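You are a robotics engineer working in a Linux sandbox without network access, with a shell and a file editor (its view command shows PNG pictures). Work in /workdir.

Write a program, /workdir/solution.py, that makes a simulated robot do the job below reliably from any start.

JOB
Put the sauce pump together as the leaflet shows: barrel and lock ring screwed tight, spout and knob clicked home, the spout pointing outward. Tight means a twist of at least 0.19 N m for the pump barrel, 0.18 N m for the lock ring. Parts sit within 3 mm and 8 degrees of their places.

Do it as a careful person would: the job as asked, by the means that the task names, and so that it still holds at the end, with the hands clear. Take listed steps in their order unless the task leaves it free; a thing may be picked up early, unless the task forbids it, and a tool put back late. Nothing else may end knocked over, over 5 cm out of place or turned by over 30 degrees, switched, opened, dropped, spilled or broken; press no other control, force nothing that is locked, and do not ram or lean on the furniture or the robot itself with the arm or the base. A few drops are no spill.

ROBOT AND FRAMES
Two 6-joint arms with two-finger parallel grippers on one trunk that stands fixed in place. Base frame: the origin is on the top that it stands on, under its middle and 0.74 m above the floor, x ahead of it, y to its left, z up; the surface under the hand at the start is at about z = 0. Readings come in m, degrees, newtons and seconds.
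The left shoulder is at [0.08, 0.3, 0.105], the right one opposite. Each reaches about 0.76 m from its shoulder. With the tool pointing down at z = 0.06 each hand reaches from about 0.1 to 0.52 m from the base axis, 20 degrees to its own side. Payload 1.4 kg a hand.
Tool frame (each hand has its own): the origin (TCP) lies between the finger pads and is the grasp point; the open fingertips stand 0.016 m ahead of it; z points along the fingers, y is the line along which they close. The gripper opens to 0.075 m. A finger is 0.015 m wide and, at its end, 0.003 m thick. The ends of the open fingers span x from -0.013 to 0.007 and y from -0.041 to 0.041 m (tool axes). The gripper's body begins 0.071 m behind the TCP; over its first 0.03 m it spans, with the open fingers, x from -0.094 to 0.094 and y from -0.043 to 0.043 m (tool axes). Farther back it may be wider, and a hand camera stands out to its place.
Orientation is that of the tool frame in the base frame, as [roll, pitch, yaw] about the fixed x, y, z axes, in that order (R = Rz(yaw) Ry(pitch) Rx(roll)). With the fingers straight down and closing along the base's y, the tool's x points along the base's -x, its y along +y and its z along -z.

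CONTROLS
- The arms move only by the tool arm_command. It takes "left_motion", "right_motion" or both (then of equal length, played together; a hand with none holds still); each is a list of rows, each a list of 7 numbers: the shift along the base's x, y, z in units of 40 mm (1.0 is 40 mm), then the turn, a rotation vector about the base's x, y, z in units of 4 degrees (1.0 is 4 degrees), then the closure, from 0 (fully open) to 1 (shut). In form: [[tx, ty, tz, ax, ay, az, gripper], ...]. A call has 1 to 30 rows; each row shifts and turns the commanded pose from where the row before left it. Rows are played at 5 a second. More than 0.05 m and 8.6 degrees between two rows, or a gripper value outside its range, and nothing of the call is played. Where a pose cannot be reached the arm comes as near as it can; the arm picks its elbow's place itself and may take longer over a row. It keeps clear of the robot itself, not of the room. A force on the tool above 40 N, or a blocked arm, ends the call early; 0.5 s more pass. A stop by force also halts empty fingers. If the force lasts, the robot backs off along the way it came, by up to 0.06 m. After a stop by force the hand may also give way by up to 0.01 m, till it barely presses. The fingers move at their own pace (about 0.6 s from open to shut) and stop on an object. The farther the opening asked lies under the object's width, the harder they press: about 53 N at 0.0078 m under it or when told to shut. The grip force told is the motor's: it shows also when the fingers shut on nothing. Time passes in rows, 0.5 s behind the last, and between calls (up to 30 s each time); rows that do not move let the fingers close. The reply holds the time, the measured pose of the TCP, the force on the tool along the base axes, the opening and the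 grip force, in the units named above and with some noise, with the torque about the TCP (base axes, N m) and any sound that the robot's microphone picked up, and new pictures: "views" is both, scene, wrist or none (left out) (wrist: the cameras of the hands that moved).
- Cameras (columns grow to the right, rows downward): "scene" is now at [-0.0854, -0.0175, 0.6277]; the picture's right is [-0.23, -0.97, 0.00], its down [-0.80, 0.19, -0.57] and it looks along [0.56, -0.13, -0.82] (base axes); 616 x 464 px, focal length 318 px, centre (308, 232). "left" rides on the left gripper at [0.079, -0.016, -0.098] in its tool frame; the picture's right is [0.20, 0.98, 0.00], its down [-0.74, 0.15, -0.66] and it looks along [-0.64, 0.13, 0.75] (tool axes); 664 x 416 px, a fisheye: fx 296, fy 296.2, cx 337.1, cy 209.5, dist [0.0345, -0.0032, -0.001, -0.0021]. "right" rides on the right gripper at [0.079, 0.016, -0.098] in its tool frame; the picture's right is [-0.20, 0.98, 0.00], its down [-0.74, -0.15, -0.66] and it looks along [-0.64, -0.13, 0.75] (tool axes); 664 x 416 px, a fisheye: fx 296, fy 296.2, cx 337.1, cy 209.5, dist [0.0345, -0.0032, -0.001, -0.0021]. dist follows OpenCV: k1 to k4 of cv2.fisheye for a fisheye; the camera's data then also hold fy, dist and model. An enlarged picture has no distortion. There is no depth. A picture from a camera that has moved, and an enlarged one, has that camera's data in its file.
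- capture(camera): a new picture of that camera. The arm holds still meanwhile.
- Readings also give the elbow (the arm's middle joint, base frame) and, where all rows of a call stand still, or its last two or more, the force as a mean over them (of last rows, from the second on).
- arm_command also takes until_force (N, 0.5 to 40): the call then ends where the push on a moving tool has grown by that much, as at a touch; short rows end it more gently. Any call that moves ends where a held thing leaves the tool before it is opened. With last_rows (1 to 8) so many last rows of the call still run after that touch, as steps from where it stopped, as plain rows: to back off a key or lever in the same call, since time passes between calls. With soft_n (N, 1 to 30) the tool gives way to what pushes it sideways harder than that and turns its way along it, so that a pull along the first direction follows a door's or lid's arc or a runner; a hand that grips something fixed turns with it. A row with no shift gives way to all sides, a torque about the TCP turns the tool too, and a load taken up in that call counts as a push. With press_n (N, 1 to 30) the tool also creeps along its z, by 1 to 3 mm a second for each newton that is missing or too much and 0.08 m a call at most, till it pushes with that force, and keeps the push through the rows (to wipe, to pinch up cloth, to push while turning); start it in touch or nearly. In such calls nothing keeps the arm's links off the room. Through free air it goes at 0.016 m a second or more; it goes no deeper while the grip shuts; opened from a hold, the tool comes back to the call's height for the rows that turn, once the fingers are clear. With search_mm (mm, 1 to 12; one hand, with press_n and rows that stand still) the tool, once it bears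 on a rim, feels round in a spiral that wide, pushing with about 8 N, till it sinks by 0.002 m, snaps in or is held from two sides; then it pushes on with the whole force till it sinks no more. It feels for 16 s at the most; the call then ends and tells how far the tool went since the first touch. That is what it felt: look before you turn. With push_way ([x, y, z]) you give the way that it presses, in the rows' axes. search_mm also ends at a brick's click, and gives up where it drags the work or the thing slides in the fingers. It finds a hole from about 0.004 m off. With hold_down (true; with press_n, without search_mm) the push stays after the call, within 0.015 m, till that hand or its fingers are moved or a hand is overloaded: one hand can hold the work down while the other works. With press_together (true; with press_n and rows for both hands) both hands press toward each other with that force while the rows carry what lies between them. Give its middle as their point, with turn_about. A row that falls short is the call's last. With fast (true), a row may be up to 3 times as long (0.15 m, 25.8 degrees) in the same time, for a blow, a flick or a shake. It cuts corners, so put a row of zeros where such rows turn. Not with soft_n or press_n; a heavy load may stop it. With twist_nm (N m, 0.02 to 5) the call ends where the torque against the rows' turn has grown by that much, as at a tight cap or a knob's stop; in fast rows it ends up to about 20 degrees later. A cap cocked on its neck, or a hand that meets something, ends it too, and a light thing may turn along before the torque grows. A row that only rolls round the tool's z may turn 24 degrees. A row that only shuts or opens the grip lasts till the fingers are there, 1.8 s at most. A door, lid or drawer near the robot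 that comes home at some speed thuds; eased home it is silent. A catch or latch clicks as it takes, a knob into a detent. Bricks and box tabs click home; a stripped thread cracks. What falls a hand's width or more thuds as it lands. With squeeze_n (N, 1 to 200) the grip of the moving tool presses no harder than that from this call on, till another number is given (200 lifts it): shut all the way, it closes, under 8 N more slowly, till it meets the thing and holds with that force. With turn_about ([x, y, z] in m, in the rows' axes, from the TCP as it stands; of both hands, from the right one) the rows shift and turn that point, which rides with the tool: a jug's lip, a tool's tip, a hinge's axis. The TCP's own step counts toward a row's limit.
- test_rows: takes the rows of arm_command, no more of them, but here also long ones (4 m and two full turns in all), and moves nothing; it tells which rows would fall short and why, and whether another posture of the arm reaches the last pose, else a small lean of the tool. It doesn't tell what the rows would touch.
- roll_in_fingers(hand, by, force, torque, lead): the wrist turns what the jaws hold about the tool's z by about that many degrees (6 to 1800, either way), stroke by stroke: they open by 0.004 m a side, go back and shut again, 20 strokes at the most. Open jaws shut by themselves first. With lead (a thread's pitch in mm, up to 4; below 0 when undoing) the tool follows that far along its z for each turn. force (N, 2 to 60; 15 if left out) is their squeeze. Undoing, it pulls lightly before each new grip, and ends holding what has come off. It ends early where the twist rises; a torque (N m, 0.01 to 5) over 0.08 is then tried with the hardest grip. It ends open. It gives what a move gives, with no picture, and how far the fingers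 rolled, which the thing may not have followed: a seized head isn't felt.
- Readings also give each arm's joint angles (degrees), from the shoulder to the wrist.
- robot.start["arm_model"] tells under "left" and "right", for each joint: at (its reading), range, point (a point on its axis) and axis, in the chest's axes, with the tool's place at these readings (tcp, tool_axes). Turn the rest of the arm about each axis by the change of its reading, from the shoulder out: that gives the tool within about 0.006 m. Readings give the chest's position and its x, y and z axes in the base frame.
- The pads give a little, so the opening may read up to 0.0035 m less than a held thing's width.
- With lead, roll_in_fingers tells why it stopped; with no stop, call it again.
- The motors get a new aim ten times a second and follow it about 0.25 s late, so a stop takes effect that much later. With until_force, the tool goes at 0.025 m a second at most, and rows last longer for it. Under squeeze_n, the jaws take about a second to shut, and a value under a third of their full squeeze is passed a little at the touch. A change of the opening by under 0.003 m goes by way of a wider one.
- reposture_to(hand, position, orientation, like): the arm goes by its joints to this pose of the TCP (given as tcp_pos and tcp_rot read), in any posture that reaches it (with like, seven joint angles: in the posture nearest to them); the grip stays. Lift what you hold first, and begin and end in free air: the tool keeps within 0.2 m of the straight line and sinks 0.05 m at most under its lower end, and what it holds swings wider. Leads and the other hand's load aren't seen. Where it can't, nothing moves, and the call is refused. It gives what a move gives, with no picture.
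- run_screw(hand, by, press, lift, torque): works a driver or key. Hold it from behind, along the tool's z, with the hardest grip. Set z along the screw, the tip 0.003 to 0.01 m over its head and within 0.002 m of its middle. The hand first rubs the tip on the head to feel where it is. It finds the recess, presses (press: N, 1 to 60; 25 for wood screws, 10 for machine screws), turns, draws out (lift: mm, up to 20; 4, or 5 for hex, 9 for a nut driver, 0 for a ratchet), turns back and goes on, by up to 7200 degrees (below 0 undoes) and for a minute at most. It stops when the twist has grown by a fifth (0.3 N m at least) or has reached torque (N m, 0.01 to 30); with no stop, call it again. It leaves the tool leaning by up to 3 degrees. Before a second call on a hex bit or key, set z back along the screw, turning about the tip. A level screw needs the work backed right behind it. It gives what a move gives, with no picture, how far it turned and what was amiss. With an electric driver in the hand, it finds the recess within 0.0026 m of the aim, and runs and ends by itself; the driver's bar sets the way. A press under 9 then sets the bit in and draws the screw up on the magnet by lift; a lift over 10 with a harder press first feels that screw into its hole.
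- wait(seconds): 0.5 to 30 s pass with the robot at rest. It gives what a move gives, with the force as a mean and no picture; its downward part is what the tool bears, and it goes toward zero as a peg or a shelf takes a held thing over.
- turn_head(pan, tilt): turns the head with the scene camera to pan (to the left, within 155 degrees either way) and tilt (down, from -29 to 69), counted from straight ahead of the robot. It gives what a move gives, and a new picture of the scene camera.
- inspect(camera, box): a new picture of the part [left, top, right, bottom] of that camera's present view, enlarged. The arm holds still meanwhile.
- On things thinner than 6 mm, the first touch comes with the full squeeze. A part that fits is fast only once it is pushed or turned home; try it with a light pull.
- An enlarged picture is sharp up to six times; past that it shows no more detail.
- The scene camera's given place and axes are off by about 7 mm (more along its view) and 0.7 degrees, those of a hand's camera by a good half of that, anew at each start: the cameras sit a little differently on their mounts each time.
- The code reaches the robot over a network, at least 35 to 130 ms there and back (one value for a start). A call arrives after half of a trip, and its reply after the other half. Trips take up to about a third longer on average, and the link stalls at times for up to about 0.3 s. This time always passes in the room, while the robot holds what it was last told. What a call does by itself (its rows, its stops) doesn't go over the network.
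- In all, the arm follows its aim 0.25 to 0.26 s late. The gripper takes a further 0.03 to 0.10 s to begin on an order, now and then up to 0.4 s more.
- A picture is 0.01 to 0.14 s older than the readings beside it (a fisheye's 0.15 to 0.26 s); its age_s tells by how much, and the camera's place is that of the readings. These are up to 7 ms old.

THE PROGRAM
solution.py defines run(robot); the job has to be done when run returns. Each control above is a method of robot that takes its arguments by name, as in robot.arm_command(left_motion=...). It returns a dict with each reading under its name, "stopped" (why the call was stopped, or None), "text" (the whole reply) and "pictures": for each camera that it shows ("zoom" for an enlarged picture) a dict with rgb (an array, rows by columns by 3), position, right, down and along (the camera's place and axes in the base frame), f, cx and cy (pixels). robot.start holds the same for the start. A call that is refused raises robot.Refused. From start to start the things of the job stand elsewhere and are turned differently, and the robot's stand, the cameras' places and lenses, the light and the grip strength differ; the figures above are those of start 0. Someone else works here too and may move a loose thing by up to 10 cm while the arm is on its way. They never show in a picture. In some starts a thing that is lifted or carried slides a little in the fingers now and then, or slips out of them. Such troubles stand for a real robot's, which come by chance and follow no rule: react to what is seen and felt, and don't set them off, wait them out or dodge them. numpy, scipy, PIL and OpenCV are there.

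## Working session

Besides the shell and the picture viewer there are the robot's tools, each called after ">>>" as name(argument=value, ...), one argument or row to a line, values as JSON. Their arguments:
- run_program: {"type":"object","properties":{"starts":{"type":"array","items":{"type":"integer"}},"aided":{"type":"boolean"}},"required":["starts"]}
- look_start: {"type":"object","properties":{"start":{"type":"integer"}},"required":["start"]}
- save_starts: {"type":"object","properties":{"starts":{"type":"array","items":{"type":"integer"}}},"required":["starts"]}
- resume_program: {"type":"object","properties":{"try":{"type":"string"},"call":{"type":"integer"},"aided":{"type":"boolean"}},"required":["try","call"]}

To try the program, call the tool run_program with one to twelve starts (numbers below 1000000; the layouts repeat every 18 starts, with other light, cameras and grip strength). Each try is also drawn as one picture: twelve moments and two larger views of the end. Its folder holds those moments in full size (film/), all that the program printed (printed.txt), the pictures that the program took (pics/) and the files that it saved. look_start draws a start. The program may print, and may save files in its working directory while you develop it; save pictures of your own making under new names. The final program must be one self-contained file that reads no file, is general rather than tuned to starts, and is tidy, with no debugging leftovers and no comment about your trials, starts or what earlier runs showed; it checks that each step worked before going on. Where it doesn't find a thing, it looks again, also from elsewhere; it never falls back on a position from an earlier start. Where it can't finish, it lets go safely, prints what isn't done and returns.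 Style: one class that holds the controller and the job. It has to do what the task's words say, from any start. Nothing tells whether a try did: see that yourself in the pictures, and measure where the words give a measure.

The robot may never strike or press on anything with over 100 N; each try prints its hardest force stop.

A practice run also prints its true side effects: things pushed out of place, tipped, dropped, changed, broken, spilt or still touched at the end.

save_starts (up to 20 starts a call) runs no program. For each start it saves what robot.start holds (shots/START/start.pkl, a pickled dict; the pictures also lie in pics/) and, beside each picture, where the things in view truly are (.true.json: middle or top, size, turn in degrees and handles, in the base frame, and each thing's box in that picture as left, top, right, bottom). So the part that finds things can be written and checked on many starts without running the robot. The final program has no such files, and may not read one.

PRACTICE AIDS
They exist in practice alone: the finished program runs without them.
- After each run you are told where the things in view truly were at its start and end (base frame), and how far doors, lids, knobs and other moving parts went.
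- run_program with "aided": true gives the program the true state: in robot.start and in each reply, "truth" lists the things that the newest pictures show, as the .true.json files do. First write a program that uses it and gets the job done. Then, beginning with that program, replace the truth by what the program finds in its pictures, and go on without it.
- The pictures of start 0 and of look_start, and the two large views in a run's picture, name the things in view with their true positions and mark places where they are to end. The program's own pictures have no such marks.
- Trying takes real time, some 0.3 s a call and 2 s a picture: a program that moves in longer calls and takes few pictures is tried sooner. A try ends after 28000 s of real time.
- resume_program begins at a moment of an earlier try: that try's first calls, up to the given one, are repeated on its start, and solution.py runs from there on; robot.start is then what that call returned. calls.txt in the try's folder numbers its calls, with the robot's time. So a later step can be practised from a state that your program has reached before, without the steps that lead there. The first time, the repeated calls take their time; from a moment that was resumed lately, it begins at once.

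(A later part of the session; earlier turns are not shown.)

```bash
cd /workdir && cat src/60_controller.py
```

```text
# ---------------------------------------------------------------- the controller and the job

PARKED = {hand: np.array([105 * side, 8, 68, 80, 0, 0]) * DEG for hand, side in SIDE.items()}
SEARCH_ORDER = ("lid", "stand", "spout", "barrel", "foot", "plunger", "gasket", "knob", "ring", "collar", "second collar",
                "spring", "large ball", "small ball")
# Poses for calibrating a hand: reach, swing toward the middle, roll, tilt (degrees) and height.
HIGH_POSES = ((0.17, 0, 35, 25, 0.2), (0.2, 10, 0, 15, 0.17), (0.2, 25, 60, 8, 0.165), (0.3, 25, 70, 15, 0.18),
              (0.33, 20, 100, 25, 0.22), (0.4, 45, 60, 25, 0.19), (0.32, 50, 0, 15, 0.18), (0.27, 65, 0, 30, 0.24),
              (0.36, 65, -95, 25, 0.2), (0.33, 70, -60, 10, 0.17), (0.2, 50, -50, 10, 0.17), (0.13, 45, -20, 15, 0.165))
LOW_POSES = ((0.15, 30, 0, 0, 0.06), (0.2, 0, 70, 10, 0.06), (0.36, 5, 90, 0, 0.06), (0.46, 25, 90, 20, 0.06),
             (0.3, 35, -30, 20, 0.06), (0.45, 55, 20, 15, 0.06), (0.33, 68, 0, 0, 0.06), (0.33, 68, -70, 0, 0.1),
             (0.2, 70, -80, 0, 0.06))
DOWN = [0.0, 0.0, -1.0]
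TRIES = 12


def plain(name, score):
    """Whether this score is proof of the part."""
    return score > {"spring": 0.32, "large ball": 0.4, "small ball": 0.4}.get(name, 0.45)


class Trouble(Exception):
    """A step did not go as planned."""


class PumpAssembler:
    def __init__(self, robot):
        self.robot, self.state, self.sounds = robot, robot.start, ""
        self.arms = {hand: Arm(hand, np.zeros(24), nominal_mount(hand)) for hand in SIDE}
        self.opening = {hand: FULL_OPENING for hand in SIDE}
        self.load = {hand: None for hand in SIDE}
        self.jitter = {}                # how far each hand's mean place lies from the one last read
        self.free_level = {}            # for a hand that has gone down to a part, the height at which it is free again
        self.parts = {}                 # the poses of the parts that no hand holds
        self.fitted = {}                # the poses of the pump's parts in the foot's frame
        self.site = None                # the foot's pose where the pump is built
        self.misfit = None              # a part that is stuck on the pump short of its seat
        self.refuted = {name: [UP] for name in SHAPES}      # the spots at which a hand has looked for a part in vain
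        self.last_seen = {}             # for a part that is lost, where it was last
        self.setbacks = 0               # how often the present step has failed
        self.scene_camera = self.frame = self.spots = None
        self.surroundings = FIXTURE_POINTS
        self.chance = np.random.default_rng(0)

    # ------------------------------------------------------------ readings and motion

    def call(self, name, **arguments):
        try:
            reply = getattr(self.robot, name)(**arguments)
        except self.robot.Refused as refusal:
            raise Trouble(f"{name} was refused: {refusal}") from refusal
        self.state = reply if "clock" in reply else self.state
        self.sounds += str(reply.get("heard") or "")
        return reply

    def reading(self, hand):
        return pose(Rotation.from_euler("xyz", self.state[hand + "_tcp_rot"], degrees=True).as_matrix(), self.state[hand + "_tcp_pos"])

    def joints(self, hand):
        return joint_angles(hand, self.reading(hand))

    def tool(self, hand):
        return tool_pose(self.arms[hand], self.joints(hand))

    def width(self, hand):
        return self.state[hand + "_width"]

    def play(self, hand, path, rest=0, **options):
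        """Takes the arm through a list of joint angles, one to a row, holds it for rest rows, and tells what stopped it."""
        poses = [shifted(self.reading(hand), self.jitter.pop(hand, 0) if path else 0)]
        for q in path:
            poses += straight(poses[-1], link_frames(hand, q)[-1], 0.04, 8.4 * DEG)
        closure = float(np.clip(1 - self.opening[hand] / FULL_OPENING, 0, 1))
        rows = [[*(B - A)[:3, 3] / 0.04, *rotation_vector(B[:3, :3] @ A[:3, :3].T) / (4 * DEG), closure]
                for A, B in zip(poses, poses[1:])] + [[0.0] * 6 + [closure]] * rest
        for first in range(0, len(rows), 30):
            stopped = self.call("arm_command", **{hand + "_motion": np.array(rows[first:first + 30]).tolist()}, **options)["stopped"]
            if self.load[hand] and self.width(hand) < (GRIPS[self.load[hand].name].width - 7) * MM:
                name = self.load[hand].name
                self.last_seen[name], self.load[hand] = spot_under(name, self.held(hand)), None
                raise Trouble(f"the {name} slipped out of the fingers")
            if stopped:
                return stopped
        return None

    def move(self, hand, T, step=0.008, **options):
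        """Moves the fingers straight to T, by about step in a row."""
        poses = straight(shifted(self.tool(hand), self.jitter.get(hand, 0)), T, step, 4 * DEG)
        return self.play(hand, [joints_for(self.arms[hand], goal) for goal in poses], **options)

    def settle(self, hand, T, within=0.3 * MM):
        """Moves straight to T, corrects what the joints' friction leaves and tells whether the hand is there. Each move
        ends a little off by chance, so each further miss is corrected by a smaller share."""
        rounds = stops = 0
        for _ in range(6):
            stopped = self.move(hand, T, 0.005, until_force=15)
            miss, stops = (T - self.tool(hand))[:3, 3], stops + bool(stopped)
            if stops == 2:
                break
            rounds = 1 if stopped or norm(miss) > 2 * MM else rounds + 1
            self.jitter[hand] = miss * (1 - 1 / rounds)
            if rounds == 3 or rounds == 2 and norm(miss) < within:
                break
        return norm(miss) < 3 * MM

    def reach(self, hand, T, within=0.3 * MM):
        if not self.settle(hand, T, within):
            raise Trouble(f"something is in the way of the {hand} hand")

    def obstacles(self, without=()):
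        return np.vstack([self.surroundings] + [apply(T, SURFACES[name]) for name, T in self.parts.items() if name not in without])

    def travel(self, hand, goal):
        """Takes the arm through free air to the goal's joint angles."""
        way = free_way(self.arms[hand], self.joints(hand), goal, self.opening[hand], self.obstacles(), self.load[hand])
        if way is None:
            raise Trouble(f"the {hand} arm finds no free way")
        self.free_level.pop(hand, None)
        stopped = self.play(hand, joint_steps(hand, way, 0.025), rest=1)
        if stopped:
            raise Trouble(f"the {hand} arm was stopped on its way: {stopped}")

    def hover(self, hand, T):
        """Takes one hand through free air to T, from where it may go down, with the other arm out of the way."""
        self.park(OTHER[hand])
        self.travel(hand, joints_for(self.arms[hand], T))
        self.free_level[hand] = T[2, 3]

    def withdraw(self, hand):
        """Rises straight up to where the hand is free."""
        T = self.tool(hand)
        if self.free_level.get(hand, 0) > T[2, 3] + 2 * MM:
            self.move(hand, shifted(T, UP * (self.free_level[hand] - T[2, 3])), rest=1)

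    def park(self, hand):
        if np.abs(self.joints(hand) - PARKED[hand]).max() > 3 * DEG:
            self.travel(hand, PARKED[hand])

    def set_opening(self, hand, opening, **options):
        self.opening[hand] = min(opening, FULL_OPENING)
        self.play(hand, [], rest=1, **options)

    # ------------------------------------------------------------ seeing

    def camera(self, name):
        return self.scene_camera if name == "scene" else self.tool(name) @ self.arms[name].mount

    def picture(self, camera, box=None):
        """A whole or an enlarged picture, with the camera's true pose."""
        if box is None:
            picture = self.call("capture", camera=camera)["pictures"][camera]
        else:
            picture = self.call("inspect", camera=camera, box=[int(round(side)) for side in box])["pictures"]["zoom"]
        picture = dict(picture, rgb=np.asarray(picture["rgb"], np.float32), pose=self.camera(camera))
        if camera != "scene":
            picture["joints"] = self.joints(camera)
        return picture

    def close_up(self, camera, points):
        """An enlarged picture of the place of these points."""
        lens = self.robot.start["pictures"][camera]
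        size = np.array(np.shape(lens["rgb"])[1::-1])
        pixels = project(lens, points, self.camera(camera))
        half = np.clip(0.55 * np.ptp(pixels, axis=0) + 8, size / 12, size / 2)
        middle = np.clip((pixels.max(0) + pixels.min(0)) / 2, half, size - half)
        return self.picture(camera, (*(middle - half), *(middle + half)))

    def tiles(self):
        """A whole scene picture, and enlarged ones that cover the bench."""
        whole = self.picture("scene")
        centre, size = np.array([whole["cx"], whole["cy"]]), np.array(whole["rgb"].shape[1::-1])
        half = size * whole["f"] / 2400
        middles = [np.clip(centre + whole["f"] * np.array([u, v]), half, size - half)
                   for v in (-0.31, 0.03, 0.37) for u in (-0.69, -0.23, 0.23, 0.69)]
        return whole, [self.picture("scene", (*(middle - half), *(middle + half))) for middle in middles]

    def solids(self, without=()):
        return [(SHAPES[name], T) for name, T in self.parts.items() if name not in without]

    def hiding(self, without):
        """Tells how far points lie from all that may hide the named parts."""
        hands = [(inverse(self.tool(hand)), self.width(hand)) for hand in SIDE]
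        solids = self.solids(without) + [(SHAPES[load.name], self.held(hand))
                                         for hand, load in self.load.items() if load and load.name not in without]

        def hidden(points):
            fingers = [finger_distance(apply(back, points), width) - MM for back, width in hands]
            return np.minimum.reduce(fingers + [distance_to(solids, points)])

        return hidden

    def fit(self, picture, name, T, spread, pivot=None):
        """The pose of a part near T and its score."""
        return locate(picture, SHAPES[name], T, T if pivot is None else pivot, spread, self.hiding([name]))

    def fit_widely(self, picture, name, T, spread, pivot=None):
        """As fit, but takes a pose several times as far off if that is clearly better."""
        near, far = (self.fit(picture, name, T, times * np.array(spread), pivot) for times in (1, 3.5))
        return far if far[1] > near[1] + 0.05 else near

    def measure(self, hand, name, T):
        """The pose of a part that should rest at T, from a hand's picture; None if it is not there."""
        picture = self.close_up(hand, apply(T, SURFACES[name]))
        T, score = self.fit_widely(picture, name, T, resting_spread(SHAPES[name], T, 1.5 * MM, 1.5 * DEG), footing(T))
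        return T if plain(name, score + 0.08) else None

    def pump_points(self):
        return np.vstack([apply(self.parts[name], SURFACES[name]) for name in self.fitted])

    def place_pump(self, T):
        self.parts.update({name: T @ seat for name, seat in self.fitted.items()})

    def fit_pump(self, picture, focus, spread):
        """Sees where the pump, as far as it is built, stands; focus is the point that matters most."""
        solids = [(SHAPES[name], seat) for name, seat in self.fitted.items() if name not in INNER_PARTS]
        T, score = locate(picture, solids, self.site, pose(p=focus), spread, self.hiding(self.fitted))
        for turn in (0, -15, 15) if score < 0.55 else ():
            wide = locate(picture, solids, self.site @ standing(0, 0, 0, turn * DEG), pose(p=focus), (5 * MM, 5 * MM, 0, 0, 0, 6 * DEG),
                          self.hiding(self.fitted))
            T, score = wide if wide[1] > score + 0.05 else (T, score)
        if score < (0.42 if self.setbacks < 2 else 0.32):
            raise Trouble("the pump is not where it was")
        if "lid" in self.fitted and "spout" not in self.fitted and gap(self.site, T)[1] > DEG:
            T = self.foot_under_lid(picture, T)
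        self.place_pump(T)
        self.site = self.site if gap(self.site, T)[0] < 2 * MM and gap(self.site, T)[1] < DEG else standing(*T[:2, 3], 0, heading(T))

    def foot_under_lid(self, picture, T):
        """The foot's pose if the pump seems to have turned to T; until the spout is in, the lid may turn alone."""
        self.place_pump(T)
        unturned = T @ standing(0, 0, 0, heading(self.site) - heading(T))
        foot, score = self.fit_widely(picture, "foot", unturned, (0, 0, 0, 0, 0, 3 * DEG))
        foot = foot if plain("foot", score) else unturned
        self.fitted["lid"] = inverse(foot) @ self.parts["lid"]
        return foot

    def find_pump(self, picture):
        """Looks all over a scene picture for the pump."""
        marker = next(name for name in ("ring", "lid", "barrel", "foot") if name in self.fitted)
        spots = self.spots[~self.behind_arms(self.spots)] + UP * self.fitted[marker][2, 3]
        T = find_resting(picture, SHAPES[marker], spots, self.solids(self.fitted))[0]
        solids = [(SHAPES[name], seat) for name, seat in self.fitted.items() if name not in INNER_PARTS]
        sites = [self.site] + [standing(*T[:2, 3], 0, yaw * DEG) for yaw in range(0, 360, 20) if T is not None]
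        fits = [locate(picture, solids, site, site, (2 * MM, 2 * MM, 0, 0, 0, 6 * DEG), self.hiding(self.fitted)) for site in sites]
        self.site = max(fits, key=lambda fit: fit[1])[0]
        self.place_pump(self.site)

    def see_pump(self):
        """Measures the pump with the scene camera, and gives the picture."""
        for hand in SIDE:
            self.park(hand)
        picture = self.close_up("scene", self.pump_points())
        self.fit_pump(picture, self.site[:3, 3], (3 * MM, 3 * MM, 0, 0, 0, 3 * DEG))
        self.site = self.parts["foot"]
        for name in (name for name in PLAY if name in self.fitted):
            seat = in_line(name, SEATS[name].home) @ standing(0, 0, 0, heading(self.fitted[name]))
            T, score = self.fit(picture, name, self.site @ seat, PLAY[name])
            if plain(name, score):
                self.parts[name], self.fitted[name] = T, inverse(self.site) @ T
        return picture

    # ------------------------------------------------------------ calibrating and finding

    def survey(self):
        """Swings the arms aside, calibrates the scene camera and finds the parts."""
        for hand in SIDE:
            if self.tool(hand)[2, 3] < 0.18 and abs(self.joints(hand)[0]) < 45 * DEG:
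                self.move(hand, pose(tool_axes(0, 20 * DEG), self.tool(hand)[:3, 3] + (-0.03, 0, 0.09)), 0.025)
            self.park(hand)
        for pan, tilt in ((0, 60), (4, 63), (-4, 58)):
            view = self.call("turn_head", pan=pan, tilt=tilt)["pictures"]["scene"]
            axes = Rotation.from_matrix(np.array([view["right"], view["down"], view["along"]]).T)
            self.scene_camera = pose(axes.as_matrix(), view["position"])
            whole, tiles = self.tiles()
            calibration = calibrate_scene(whole, tiles)
            if calibration is not None:
                break
        else:
            raise Trouble("the tape frame and the arms' base plates are not seen")
        self.scene_camera, self.frame = calibration
        whole["pose"] = self.scene_camera
        walls = leaflet_walls(whole, self.frame)
        self.spots = bench_spots(self.frame, walls)
        self.surroundings = np.vstack([FIXTURE_POINTS, walls, next_kit(self.frame)])
        self.take_stock(mosaic(whole, tiles))

    def behind_arms(self, points):
        """Which points the arms hide from the scene camera."""
        bones = [apply(self.tool(hand), HAND_CORNERS * 0.8) for hand in SIDE]
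        for hand in SIDE:
            joints = [frame[:3, 3] for frame in link_frames(hand, self.joints(hand))]
            bones += [np.linspace(a, b, 12) for a, b in zip(joints, joints[1:])]
        return shaded(self.scene_camera[:3, 3], points, np.vstack(bones), 0.045)

    def unseen(self, points, without=()):
        """Which points on the bench the scene camera cannot see."""
        return self.behind_arms(points) | shaded(self.scene_camera[:3, 3], points, self.obstacles(without), 0.008)

    def find_spout(self, picture):
        """The best pose for the spout in its stand, and its score."""
        stand, spread = self.parts["stand"], (0.7 * MM, 0.7 * MM, 0.3 * MM, 0.01, 0.01, 0.1)
        return max((self.fit(picture, "spout", T @ SPOUT_IN_STAND, spread) for T in (stand, best_turn(picture, SHAPES["spout"], stand))),
                   key=lambda fit: fit[1])

    def find(self, picture, name, spots):
        """Looks for a loose part at these spots of a picture, and tells whether it is there. One that has been lost
        may have fallen over, or onto another part."""
        shape, solids, fits = SHAPES[name], self.solids([name, "spout"] if name == "stand" else [name]), [(None, 0.0)]
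        if name != "spout":
            fits.append(find_resting(picture, shape, spots, solids))
        elif "stand" in self.parts:
            fits.append(self.find_spout(picture))
        if name in self.last_seen and shape.blocks and not plain(name, fits[-1][1] - 0.1):
            near = spots[np.argsort(norm(spots - self.last_seen[name]))[:30000]]
            fits += [find_resting(picture, shape, near, solids, fallen_poses(name))] if name in FALLS else []
            fits += [find_resting(picture, shape, on_plates(solids, near), solids)] if name != "spout" else []
        T, score = max(fits, key=lambda fit: fit[1])
        if plain(name, score):
            self.parts[name] = T
        return plain(name, score)

    def lose(self, name):
        self.last_seen[name] = spot_under(name, self.parts.pop(name))
        self.fitted.pop(name, None)

    def take_stock(self, picture):
        """Finds the loose parts in a scene picture. One that is not found is forgotten unless its place is hidden."""
        seen = self.spots[~self.behind_arms(self.spots)]
        for name in (name for name in SEARCH_ORDER if name not in self.fitted and name != self.misfit):
            spots = seen[cKDTree(self.refuted[name]).query(seen)[0] > 0.01]
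            if not self.find(picture, name, spots) and name in self.parts and not self.unseen(self.parts[name][:3, 3], [name]):
                self.lose(name)

    def look_at(self, spot, radius, aim):
        """A hand's picture of all within a radius of a spot, taken with the spot at aim in the tool frame;
        None if no arm gets there."""
        obstacles, hands = self.obstacles(), sorted(SIDE, key=lambda hand: norm(spot - self.tool(hand)[:3, 3]))
        for tilt, hand, swing in product((0, 10, 20, 30, 45), hands, self.chance.permutation((-80, -40, 0, 40, 80))):
            R = tool_axes(np.arctan2(*(spot - shoulder(hand))[1::-1]) + swing * DEG, tilt * DEG)
            T = pose(R, spot - R @ (aim * np.array([1, SIDE[hand], 1])))
            q = joints_for(self.arms[hand], T)
            if joint_room(self.arms[hand], q) > 0 and travel_clearance(self.arms[hand], q, FULL_OPENING, obstacles, None) > 0.02:
                self.set_opening(hand, FULL_OPENING)
                self.hover(hand, T)
                self.play(hand, [], rest=2)
                return self.close_up(hand, spot + rim(block(radius / MM, 0, 0), 0, 0.02)[0])
        return None

    def search(self, name):
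        """Looks for a part with the hand cameras, first near its last place and where the scene camera cannot see."""
        spots = self.spots[::23]
        near = np.exp(-(norm(spots - self.last_seen.get(name, UP)) / 0.08) ** 2)
        promise = (0.05 + self.unseen(spots) + 0.5 * near) * (np.exp(-(norm(spots[:, :2] - self.frame[:2]) / 0.3) ** 2) + 3 * near)
        promise *= floor_distance(self.solids(), spots) > 0
        views = norm(spots[::13, None] - spots) < 0.065
        for _ in range(25):
            best = np.argmax(views @ promise)
            picture = self.look_at(spots[::13][best], 0.08, (0, 0, 0.16))
            if picture and self.find(picture, name, self.spots[norm(self.spots - spots[::13][best]) < 0.08]):
                return
            promise[views[best]] *= 0.02 + 0.5 * shaded(picture["pose"][:3, 3], spots[views[best]], self.obstacles(), 0.008) if picture else 0
        raise Trouble(f"the {name} is nowhere to be seen")

    def pictures_from(self, hand, poses):
        """Hand pictures from these calibration poses, each raised as far as the parts under it need."""
        pictures, side, obstacles = [], SIDE[hand], self.obstacles()
        for reach, swing, roll, tilt, height in poses:
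            R = tool_axes(-side * swing * DEG, tilt * DEG) @ rot_z(side * roll * DEG)
            T = pose(R, shoulder(hand) * (1, 1, 0) + rot_z(-side * swing * DEG) @ (reach, 0, height))
            for q in (joint_angles(hand, shifted(T, UP * rise)) for rise in (0, 0.02, 0.04, 0.06)):
                if joint_room(self.arms[hand], q) > 0 and travel_clearance(self.arms[hand], q, FULL_OPENING, obstacles, None) > 0.025:
                    self.travel(hand, q)
                    pictures.append(self.picture(hand))
                    break
        return pictures

    def calibrate(self, hand):
        """Finds the arm's errors and its camera's mount from pictures of the tape frame."""
        self.set_opening(hand, FULL_OPENING)
        pictures = self.pictures_from(hand, HIGH_POSES)
        errors = calibrate_arm(hand, pictures, self.frame)
        if errors is None:
            raise Trouble(f"the {hand} hand's pictures of the tape frame do not agree")
        self.arms[hand] = Arm(hand, errors, calibrate_mount(hand, errors, pictures))
        pictures += self.pictures_from(hand, LOW_POSES)
        for _ in range(2):
            errors = fit_arm(hand, [sight_tape(hand, picture, errors, self.frame) for picture in pictures], errors)[0]
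        self.arms[hand] = Arm(hand, errors, calibrate_mount(hand, errors, pictures))
        self.park(hand)
```

```bash
cd /workdir && cat src/70_handling.py src/80_fitting.py
```

```text
    # ------------------------------------------------------------ taking and placing

    def approaches(self, name, T, lift, obstacles=None, holds=None):
        """The best approach to a part at T for each way of holding it that has one."""
        obstacles, places = self.obstacles([name]) if obstacles is None else obstacles, turned_copies(name, T)
        ways = {Way(hand, *key): best_approach(self.arms[hand], name, places, held, lift, obstacles)
                for hand, (key, held) in product(SIDE, (holds or grasps(name, T)).items())}
        return {way: approach._replace(merit=approach.merit - self.setbacks * self.chance.uniform())
                for way, approach in ways.items() if approach}

    def takes(self, name):
        """The approaches to a loose part, which is looked for if it has not been found."""
        if name not in self.parts:
            self.search(name)
        return self.approaches(name, self.parts[name], seat_lift(name) if name == self.misfit else pick_lift(name))

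    def held(self, hand):
        return self.tool(hand) @ self.load[hand].place

    def holding(self, hand, T, tool=None):
        """The tool's pose that puts the held part at T; a round part is turned as this tool pose, or the present one, has it."""
        name, place, _ = self.load[hand]
        if is_round(name):
            T = T @ standing(0, 0, 0, heading(inverse(T) @ (self.tool(hand) if tool is None else tool) @ place))
        return T @ inverse(place)

    def measure_load(self, hand, picture=None):
        """Sees how the part sits in the fingers, in which it may have slid, and tells whether it shows there.
        A ball finds its seat anyway."""
        name, tool = self.load[hand].name, self.tool(hand)
        if not SHAPES[name].blocks:
            return True
        picture = picture or self.close_up(hand, apply(self.held(hand), SURFACES[name]))
        spread = (MM, 0.2 * MM, MM, 0.3 * DEG, 2 * DEG, 0.3 * DEG)
        T, score = self.fit_widely(picture, name, self.held(hand), spread, tool @ pose(p=(0, 0, 0.008)))
        if score > 0.3:
            self.load[hand] = self.load[hand]._replace(place=inverse(tool) @ T)
        return score > 0.3

    def shut(self, hand, name):
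        self.set_opening(hand, 0, squeeze_n=GRIPS[name].force)
        self.play(hand, [], rest=2)
        if not -5 * MM < self.width(hand) - GRIPS[name].width * MM < 3 * MM:
            raise Trouble(f"the fingers missed the {name}")

    def pick(self, hand, name, approach):
        """Looks at a part from above it, takes it and lifts it."""
        grip = GRIPS[name]
        self.set_opening(hand, approach.opening)
        self.hover(hand, shifted(approach.tool, UP * approach.lift))
        self.play(hand, [], rest=1)
        expected, T = self.parts[name], self.measure(hand, name, self.parts[name])
        if T is None:
            self.lose(name)
            self.refuted[name].append(self.last_seen[name])
            self.misfit = None
            raise Trouble(f"the {name} is not where it was")
        self.parts[name] = T
        change = pose(p=(T - expected)[:3, 3]) if is_round(name) and not has_fallen(T) else footing(T) @ inverse(footing(expected))
        approach = approach._replace(place=change @ approach.place, tool=change @ approach.tool)
        self.move(hand, shifted(approach.tool, UP * approach.lift))
        self.reach(hand, approach.tool, 0.8 * MM)
        self.shut(hand, name)
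        place = inverse(self.tool(hand)) @ self.parts.pop(name)
        self.load[hand] = Load(name, shifted(place, (0, -apply(place, (grip.xs[0] * MM, 0, grip.low * MM))[1], 0)), approach)
        self.misfit = None
        self.withdraw(hand)
        self.measure_load(hand)

    def hover_load(self, hand, approach):
        self.hover(hand, self.holding(hand, shifted(approach.place, UP * approach.lift), approach.tool))

    def release(self, hand, opening):
        """Lets go of the held part and withdraws; a hand that leans far backs away from it first."""
        self.parts[self.load[hand].name], self.load[hand] = self.held(hand), None
        self.set_opening(hand, opening)
        if lean(self.tool(hand)) < 142 * DEG:
            self.move(hand, self.tool(hand) @ pose(p=(0, 0, -0.035)), 0.005)
        self.withdraw(hand)

    def touch_down(self, hand, approach):
        """Lowers the held part onto a free place, and looks that it has not met something there."""
        name, place = self.load[hand].name, approach.place
        T = approach.tool @ self.load[hand].place
        tool = off_bench(shifted(approach.tool, np.r_[(place - T)[:2, 3], bottom(name, place) - bottom(name, T)]))
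        expected = apply(tool @ self.load[hand].place, SURFACES[name])
        self.settle(hand, shifted(tool, UP * 5 * MM), MM)
        self.move(hand, shifted(tool, -UP * MM), MM, until_force=8, rest=2)
        if self.setbacks < 2 and self.measure_load(hand) and (apply(self.held(hand), SURFACES[name]) - expected)[:, 2].max() > 4.5 * MM:
            raise Trouble(f"something lies under the {name}")

    def set_down(self, hand, approach):
        """Puts the held part on a free place, or the spout in its stand."""
        name, place = self.load[hand].name, approach.place
        self.hover(hand, shifted(approach.tool, UP * approach.lift))
        self.play(hand, [], rest=1)
        guided = self.measure_load(hand) and name == "spout" and not has_fallen(place) and self.setbacks < TRIES - 1
        if not (guided and self.put_in(hand, lambda: self.sight_stand(hand, place), 6)):
            self.touch_down(hand, approach)
        self.release(hand, approach.opening)
        self.parts[name] = pose(place[:3, :3] @ rot_z(heading(inverse(place) @ self.parts[name])), place[:3, 3])
        T = self.measure(hand, name, self.parts[name])
        if T is None:
            self.lose(name)
            raise Trouble(f"the {name} does not rest where it was put")
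        self.parts[name] = T

    def free_places(self, name, avoid, rest=np.eye(4)):
        """Poses in which a part rests like rest, with room round it, out of the pump's way and in easy reach; the best first."""
        if name == "spout" and not has_fallen(rest):
            return [self.parts["stand"] @ standing(0, 0, 0, yaw * DEG) @ SPOUT_IN_STAND for yaw in sorted(range(-180, 180, 15), key=abs)]
        others, body = self.obstacles([name]), SURFACES[name][::5]
        low, tall = (cKDTree(others[others[:, 2] > z, :2]) for z in (-1, 0.05))
        best, found = np.array([0.3, 0.12 * np.sign(self.parts[name][1, 3])]), []
        yaws = range(0, 360, 45 if has_fallen(rest) else 360 if is_round(name) else 60)
        for x, y, yaw in product(np.arange(0.12, 0.46, 0.03), np.arange(-0.36, 0.37, 0.03), yaws):
            T = standing(x, y, 0, yaw * DEG) @ rest
            points = apply(T, body)[:, :2]
            room, hand_room = low.query(points)[0].min(), (low if top(name) > 0.05 else tall).query(points)[0].min()
            if room > 0.02 and norm(points - avoid[:2]).min() > 0.1 and (name == "foot" or not hinders(name, T, self.site)):
                found.append((norm(T[:2, 3] - best) + 5 * max(0.03 - room, 0) + 4 * max(0.06 - hand_room, 0) + 0.05 * self.chance.uniform(), T))
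        return [T for _, T in sorted(found, key=lambda entry: entry[0])[:50 * len(yaws)]]

    def carry(self, name, takes, places, holds, onward):
        """Takes a part to the first of the places that it can get to, and from which it can go to the onward approaches
        if these are given; tells whether there was one."""
        for place in places:
            puts = self.approaches(name, place, pick_lift(name), holds={key: holds[key] for key in holds if key in {way[1:] for way in takes}})
            way = best_way(takes, puts)
            if way and (onward is None or best_way(self.approaches(name, place, pick_lift(name)), onward)):
                self.pick(way.hand, name, takes[way])
                self.set_down(way.hand, puts[way])
                return True
        return False

    def set_aside(self, name, onward=None, avoid=np.ones(3)):
        """Stands a part on a free place away from the spot to avoid; if the approaches to its next place are given,
        on one that suits them. A fallen part may first have to be laid elsewhere."""
        for _ in range(2):
            takes, T, places = self.unblock(name), self.parts[name], self.free_places(name, avoid)
            holds = {key: off_bench(held) for key, held in grasps(name, T).items() if not (has_fallen(T) and key[2])}
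            if self.carry(name, takes, places, holds, onward):
                return
            if not has_fallen(T):
                break
            raises = {way: put for place in places[:12] for way, put in self.approaches(name, place, pick_lift(name), holds=holds).items()}
            rest = shifted(T, -spot_under(name, T))
            if not self.carry(name, takes, self.free_places(name, avoid, rest), grasps(name, T), raises):
                break
        raise Trouble(f"there is no place to which the {name} can be moved")

    def unblock(self, name):
        """The approaches to a loose part, after neighbours that leave no room for the hand have been set aside."""
        for _ in range(4):
            takes, T = self.takes(name), self.parts[name]
            if takes:
                return takes
            loose = [part for part in self.parts if part not in (name, "stand", "spout", *self.fitted)]
            loose.sort(key=lambda part: norm(apply(self.parts[part], SURFACES[part]) - T[:3, 3] - UP * 0.05).min())
            blockers = next((loose[:count] for count in range(1, 6)
                             if self.approaches(name, T, pick_lift(name), self.obstacles([name, *loose[:count]]))), [])
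            neighbour = next((part for part in blockers[::-1] if self.takes(part)), None)
            if neighbour is None:
                break
            self.set_aside(neighbour, avoid=T[:3, 3])
        raise Trouble(f"no hand gets at the {name}")

    def fetch(self, name, target, lift):
        """Takes a part so that it can go to the target, by way of another place if need be; gives the hand and its approach."""
        for _ in range(3):
            takes, puts = self.unblock(name), self.approaches(name, target, lift)
            way = best_way(takes, puts)
            if way:
                self.pick(way.hand, name, takes[way])
                return way.hand, puts[way]
            if not puts:
                break
            self.set_aside(name, None if has_fallen(self.parts[name]) else puts)
        raise Trouble(f"no hand can bring the {name} to its place")

    # ------------------------------------------------------------ fitting and screwing

    def at_seat(self, name, height):
        return self.parts["foot"] @ in_line(name, height)

    def route(self, name):
        """The poses through which a part goes to its seat. The first is just before it enters: over the lid's hole,
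        the plunger's rod or else the seat itself."""
        seat = SEATS[name]
        entrance, end = self.at_seat(name, seat.entry + 3), self.at_seat(name, seat.let_go)
        if name == "spout":
            entrance[:2, 3] = apply(self.parts["lid"], (seat.x * MM, 0, 0))[:2]
            return [entrance, shifted(entrance, -UP * 8 * MM), shifted(end, UP * 18 * MM), end]
        if seat.entry >= SEATS["ring"].entry:
            entrance[:2, 3] = apply(self.parts["plunger"], UP * top("plunger"))[:2]
        return [entrance, shifted(entrance, -UP * 8 * MM), end] if seat.entry - seat.let_go > 10 else [entrance, end]

    def view_work(self, hand, focus, points):
        """A hand's picture of those of the points that lie round the focus, and of what the hand holds."""
        self.play(hand, [], rest=2)
        load = [apply(self.held(hand), SURFACES[self.load[hand].name])] if self.load[hand] else []
        picture = self.close_up(hand, np.vstack([points[norm(points - focus) < 0.08], *load]))
        if load and not (self.measure_load(hand, picture) and lean(self.held(hand)) < 20 * DEG):
            raise Trouble(f"the {self.load[hand].name} has turned in the fingers")
        return picture

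    def sight_seat(self, hand):
        """The held part's route to its seat, from a picture that shows both."""
        name = self.load[hand].name
        focus = self.route(name)[0][:3, 3]
        self.fit_pump(self.view_work(hand, focus, self.pump_points()), focus, (MM, MM, 0.3 * MM, 0.1 * DEG, 0.1 * DEG, 0.3 * DEG))
        return self.route(name)

    def sight_stand(self, hand, place):
        """The held spout's route into its stand, where it is to be turned like place, from a picture that shows both."""
        stand = self.parts["stand"]
        picture = self.view_work(hand, stand[:3, 3], apply(stand, SURFACES["stand"]))
        stand, score = self.fit_widely(picture, "stand", stand, (MM, MM, 0.3 * MM, 0, 0, DEG))
        self.parts["stand"] = stand if plain("stand", score) else self.parts["stand"]
        return [pose(place[:3, :3], self.parts["stand"][:3, 3] + UP * height * MM) for height in (36, 28, 4)]

    def align(self, hand, sight):
        """Takes the held part to the start of the route that sight gives, and gives the route."""
        for _ in range(5):
            route = sight()
            goal = self.holding(hand, route[0])
            shift, turn = gap(self.tool(hand), goal)
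            self.reach(hand, goal)
            if shift < 2 * MM and turn < 2 * DEG:
                return route
        raise Trouble(f"the {self.load[hand].name} cannot be lined up")

    def lower(self, hand, route, force, feel):
        """Lowers the held part along a route, pushing with force unless that is 0, and tells whether it has arrived.
        Where it sticks, it may feel for the way in."""
        beyond, slack = 2 * MM * bool(force), (4 if self.load[hand].name in SNAPPED_PARTS else 2) * MM
        for T in route[1:]:
            if (self.held(hand) - T)[2, 3] > -beyond:
                self.move(hand, self.holding(hand, shifted(T, -UP * beyond)), 1.5 * MM, until_force=max(force, 6), rest=2)
            if feel and (self.held(hand) - T)[2, 3] > slack:
                self.play(hand, [], rest=2, press_n=5, search_mm=3, push_way=DOWN)
                left = max((self.held(hand) - T)[2, 3] + beyond, 0)
                self.move(hand, shifted(self.tool(hand), -UP * left), 1.5 * MM, until_force=max(force, 6), rest=2)
            miss = (self.held(hand) - T)[:3, 3]
            if miss[2] > slack or norm(miss[:2]) > 4 * MM:
                return "snap" in self.sounds
        return True

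    def put_in(self, hand, sight, force):
        """Lines the held part up and lowers it, again and feeling its way if it sticks; tells whether it went in."""
        for attempt in range(5):
            route, self.sounds = self.align(hand, sight), ""
            if self.lower(hand, route, force, feel=attempt > 0):
                return True
            self.move(hand, shifted(self.tool(hand), UP * (route[0] - self.held(hand))[2, 3]), 0.003)
        return False

    def note_fitted(self, name):
        """Notes a part as sitting where it comes to rest when it is put in; the spout sets the lid straight."""
        for part in (name, "lid") if name == "spout" else (name,):
            self.fitted[part] = in_line(part, SEATS[part].let_go if part in SCREWED_PARTS else SEATS[part].home)
        self.place_pump(self.parts["foot"])

    def insert(self, name):
        """Takes a part and puts it on its seat."""
        hand, put = self.fetch(name, self.at_seat(name, SEATS[name].let_go), seat_lift(name))
        self.hover_load(hand, put)
        if not self.put_in(hand, lambda: self.sight_seat(hand), SEATS[name].force):
            raise Trouble(f"the {name} does not go in")
        for push in (18, 28):
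            if name in SNAPPED_PARTS and "snap" not in self.sounds:
                self.play(hand, [], rest=10, press_n=push, push_way=DOWN)
        self.release(hand, put.opening)
        self.note_fitted(name)

    def turn(self, hand, axis, angle, step, **options):
        """Turns the hand about the upright line through axis; tells how far it turned."""
        start, count, about = self.tool(hand), int(abs(angle) / step) + 1, standing(*axis[:2])
        self.play(hand, [joints_for(self.arms[hand], about @ standing(0, 0, 0, angle * share) @ inverse(about) @ start)
                         for share in np.arange(1, count + 1) / count], rest=2, **options)
        return wrapped(heading(self.tool(hand)) - heading(start) - angle / 2) + angle / 2

    def sweep(self, hand, name, tilt):
        """The longest range of turns through which the hand can screw the part: its start and its length in degrees."""
        arm, obstacles, opening = self.arms[hand], self.obstacles([name]), GRIPS[name].width * MM + SCREW_SPARE
        free = []
        for turn in range(0, 360, 10):
            tool = standing(*self.parts[name][:3, 3]) @ grasp(name, turn, tilt)
            q, high = joints_for(arm, tool), obstacles[obstacles[:, 2] > tool[2, 3] - 0.018]
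            free.append(joint_room(arm, q) > 4 * DEG and abs(q[5]) < 100 * DEG and hand_clearance(hand, tool, opening, high) > 6 * MM
                        and joint_room(arm, joints_for(arm, shifted(tool, UP * pick_lift(name)))) > 0 and arm_clearance(hand, q, obstacles) > 0.012)
        lengths = [next((k for k in range(19) if not free[(first - k) % 36]), 19) - 1 for first in range(36)]
        first = int(np.argmax(lengths))
        return first * 10, lengths[first] * 10

    def regrip(self, hand, name, turn, tilt):
        """Sees from above where the pump stands and how far a part is screwed down, and shuts the fingers on it."""
        def grip():
            return standing(*self.parts[name][:3, 3]) @ grasp(name, turn, tilt)

        focus = self.parts[name][:3, 3]
        self.set_opening(hand, GRIPS[name].width * MM + SCREW_SPARE)
        self.hover(hand, shifted(grip(), UP * pick_lift(name)))
        picture = self.view_work(hand, focus, self.pump_points())
        self.fit_pump(picture, focus, (2 * MM, 2 * MM, 0.3 * MM, 0.1 * DEG, 0.1 * DEG, 2 * DEG))
        self.parts[name] = self.fit(picture, name, self.parts[name], (0.3 * MM, 0.3 * MM, 1.5 * MM, 0, 0, 0))[0]
        self.fitted[name] = in_line(name, (self.parts[name] - self.parts["foot"])[2, 3] / MM)
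        self.move(hand, shifted(grip(), UP * pick_lift(name)))
        self.reach(hand, grip(), 0.8 * MM)
        self.shut(hand, name)

    def stroke(self, name, snug):
        """Turns a part clockwise, bearing down so that the pump does not turn on the bench: far and quickly, or, once it
        is snug, slowly and harder. Tells whether the twist stopped it."""
        ways = [(hand, tilt, *self.sweep(hand, name, tilt)) for hand in SIDE for tilt in (0, 5, 10, 15)]
        ways = [way for way in ways if way[3] >= 50]
        if not ways:
            raise Trouble(f"no hand has room to turn the {name}")
        hand, tilt, first, length = max(ways, key=lambda way: way[3] - 4 * way[1] + 30 * (way[0] in self.free_level)
                                        + 30 * self.setbacks * self.chance.uniform())
        span, step, push, twist = (45, 2, 22, 0.35) if snug else (length, 7, 12, 0.15)
        self.regrip(hand, name, first - (length - span) / 2, tilt)
        axis = self.parts[name][:3, 3]
        self.play(hand, [], rest=4, press_n=push, push_way=DOWN)
        turned = self.turn(hand, axis, -span * DEG, step * DEG, press_n=push, push_way=DOWN, twist_nm=twist)
        stuck = bool(self.state["stopped"])
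        self.fitted[name] = shifted(self.fitted[name], UP * PITCH * turned / (2 * np.pi))
        self.place_pump(self.parts["foot"])
        self.set_opening(hand, GRIPS[name].width * MM + SCREW_SPARE)
        self.withdraw(hand)
        self.turn(hand, axis, -turned, 8 * DEG)
        return stuck

    def screw(self, name):
        """Screws a part that rests on its thread down tight."""
        snug = False
        for _ in range(30):
            snug, was_snug = self.stroke(name, snug), snug
            if snug and was_snug and self.fitted[name][2, 3] < (SEATS[name].home + 2) * MM:
                self.fitted[name] = in_line(name, SEATS[name].home)
                return
        raise Trouble(f"the {name} does not come tight")
```

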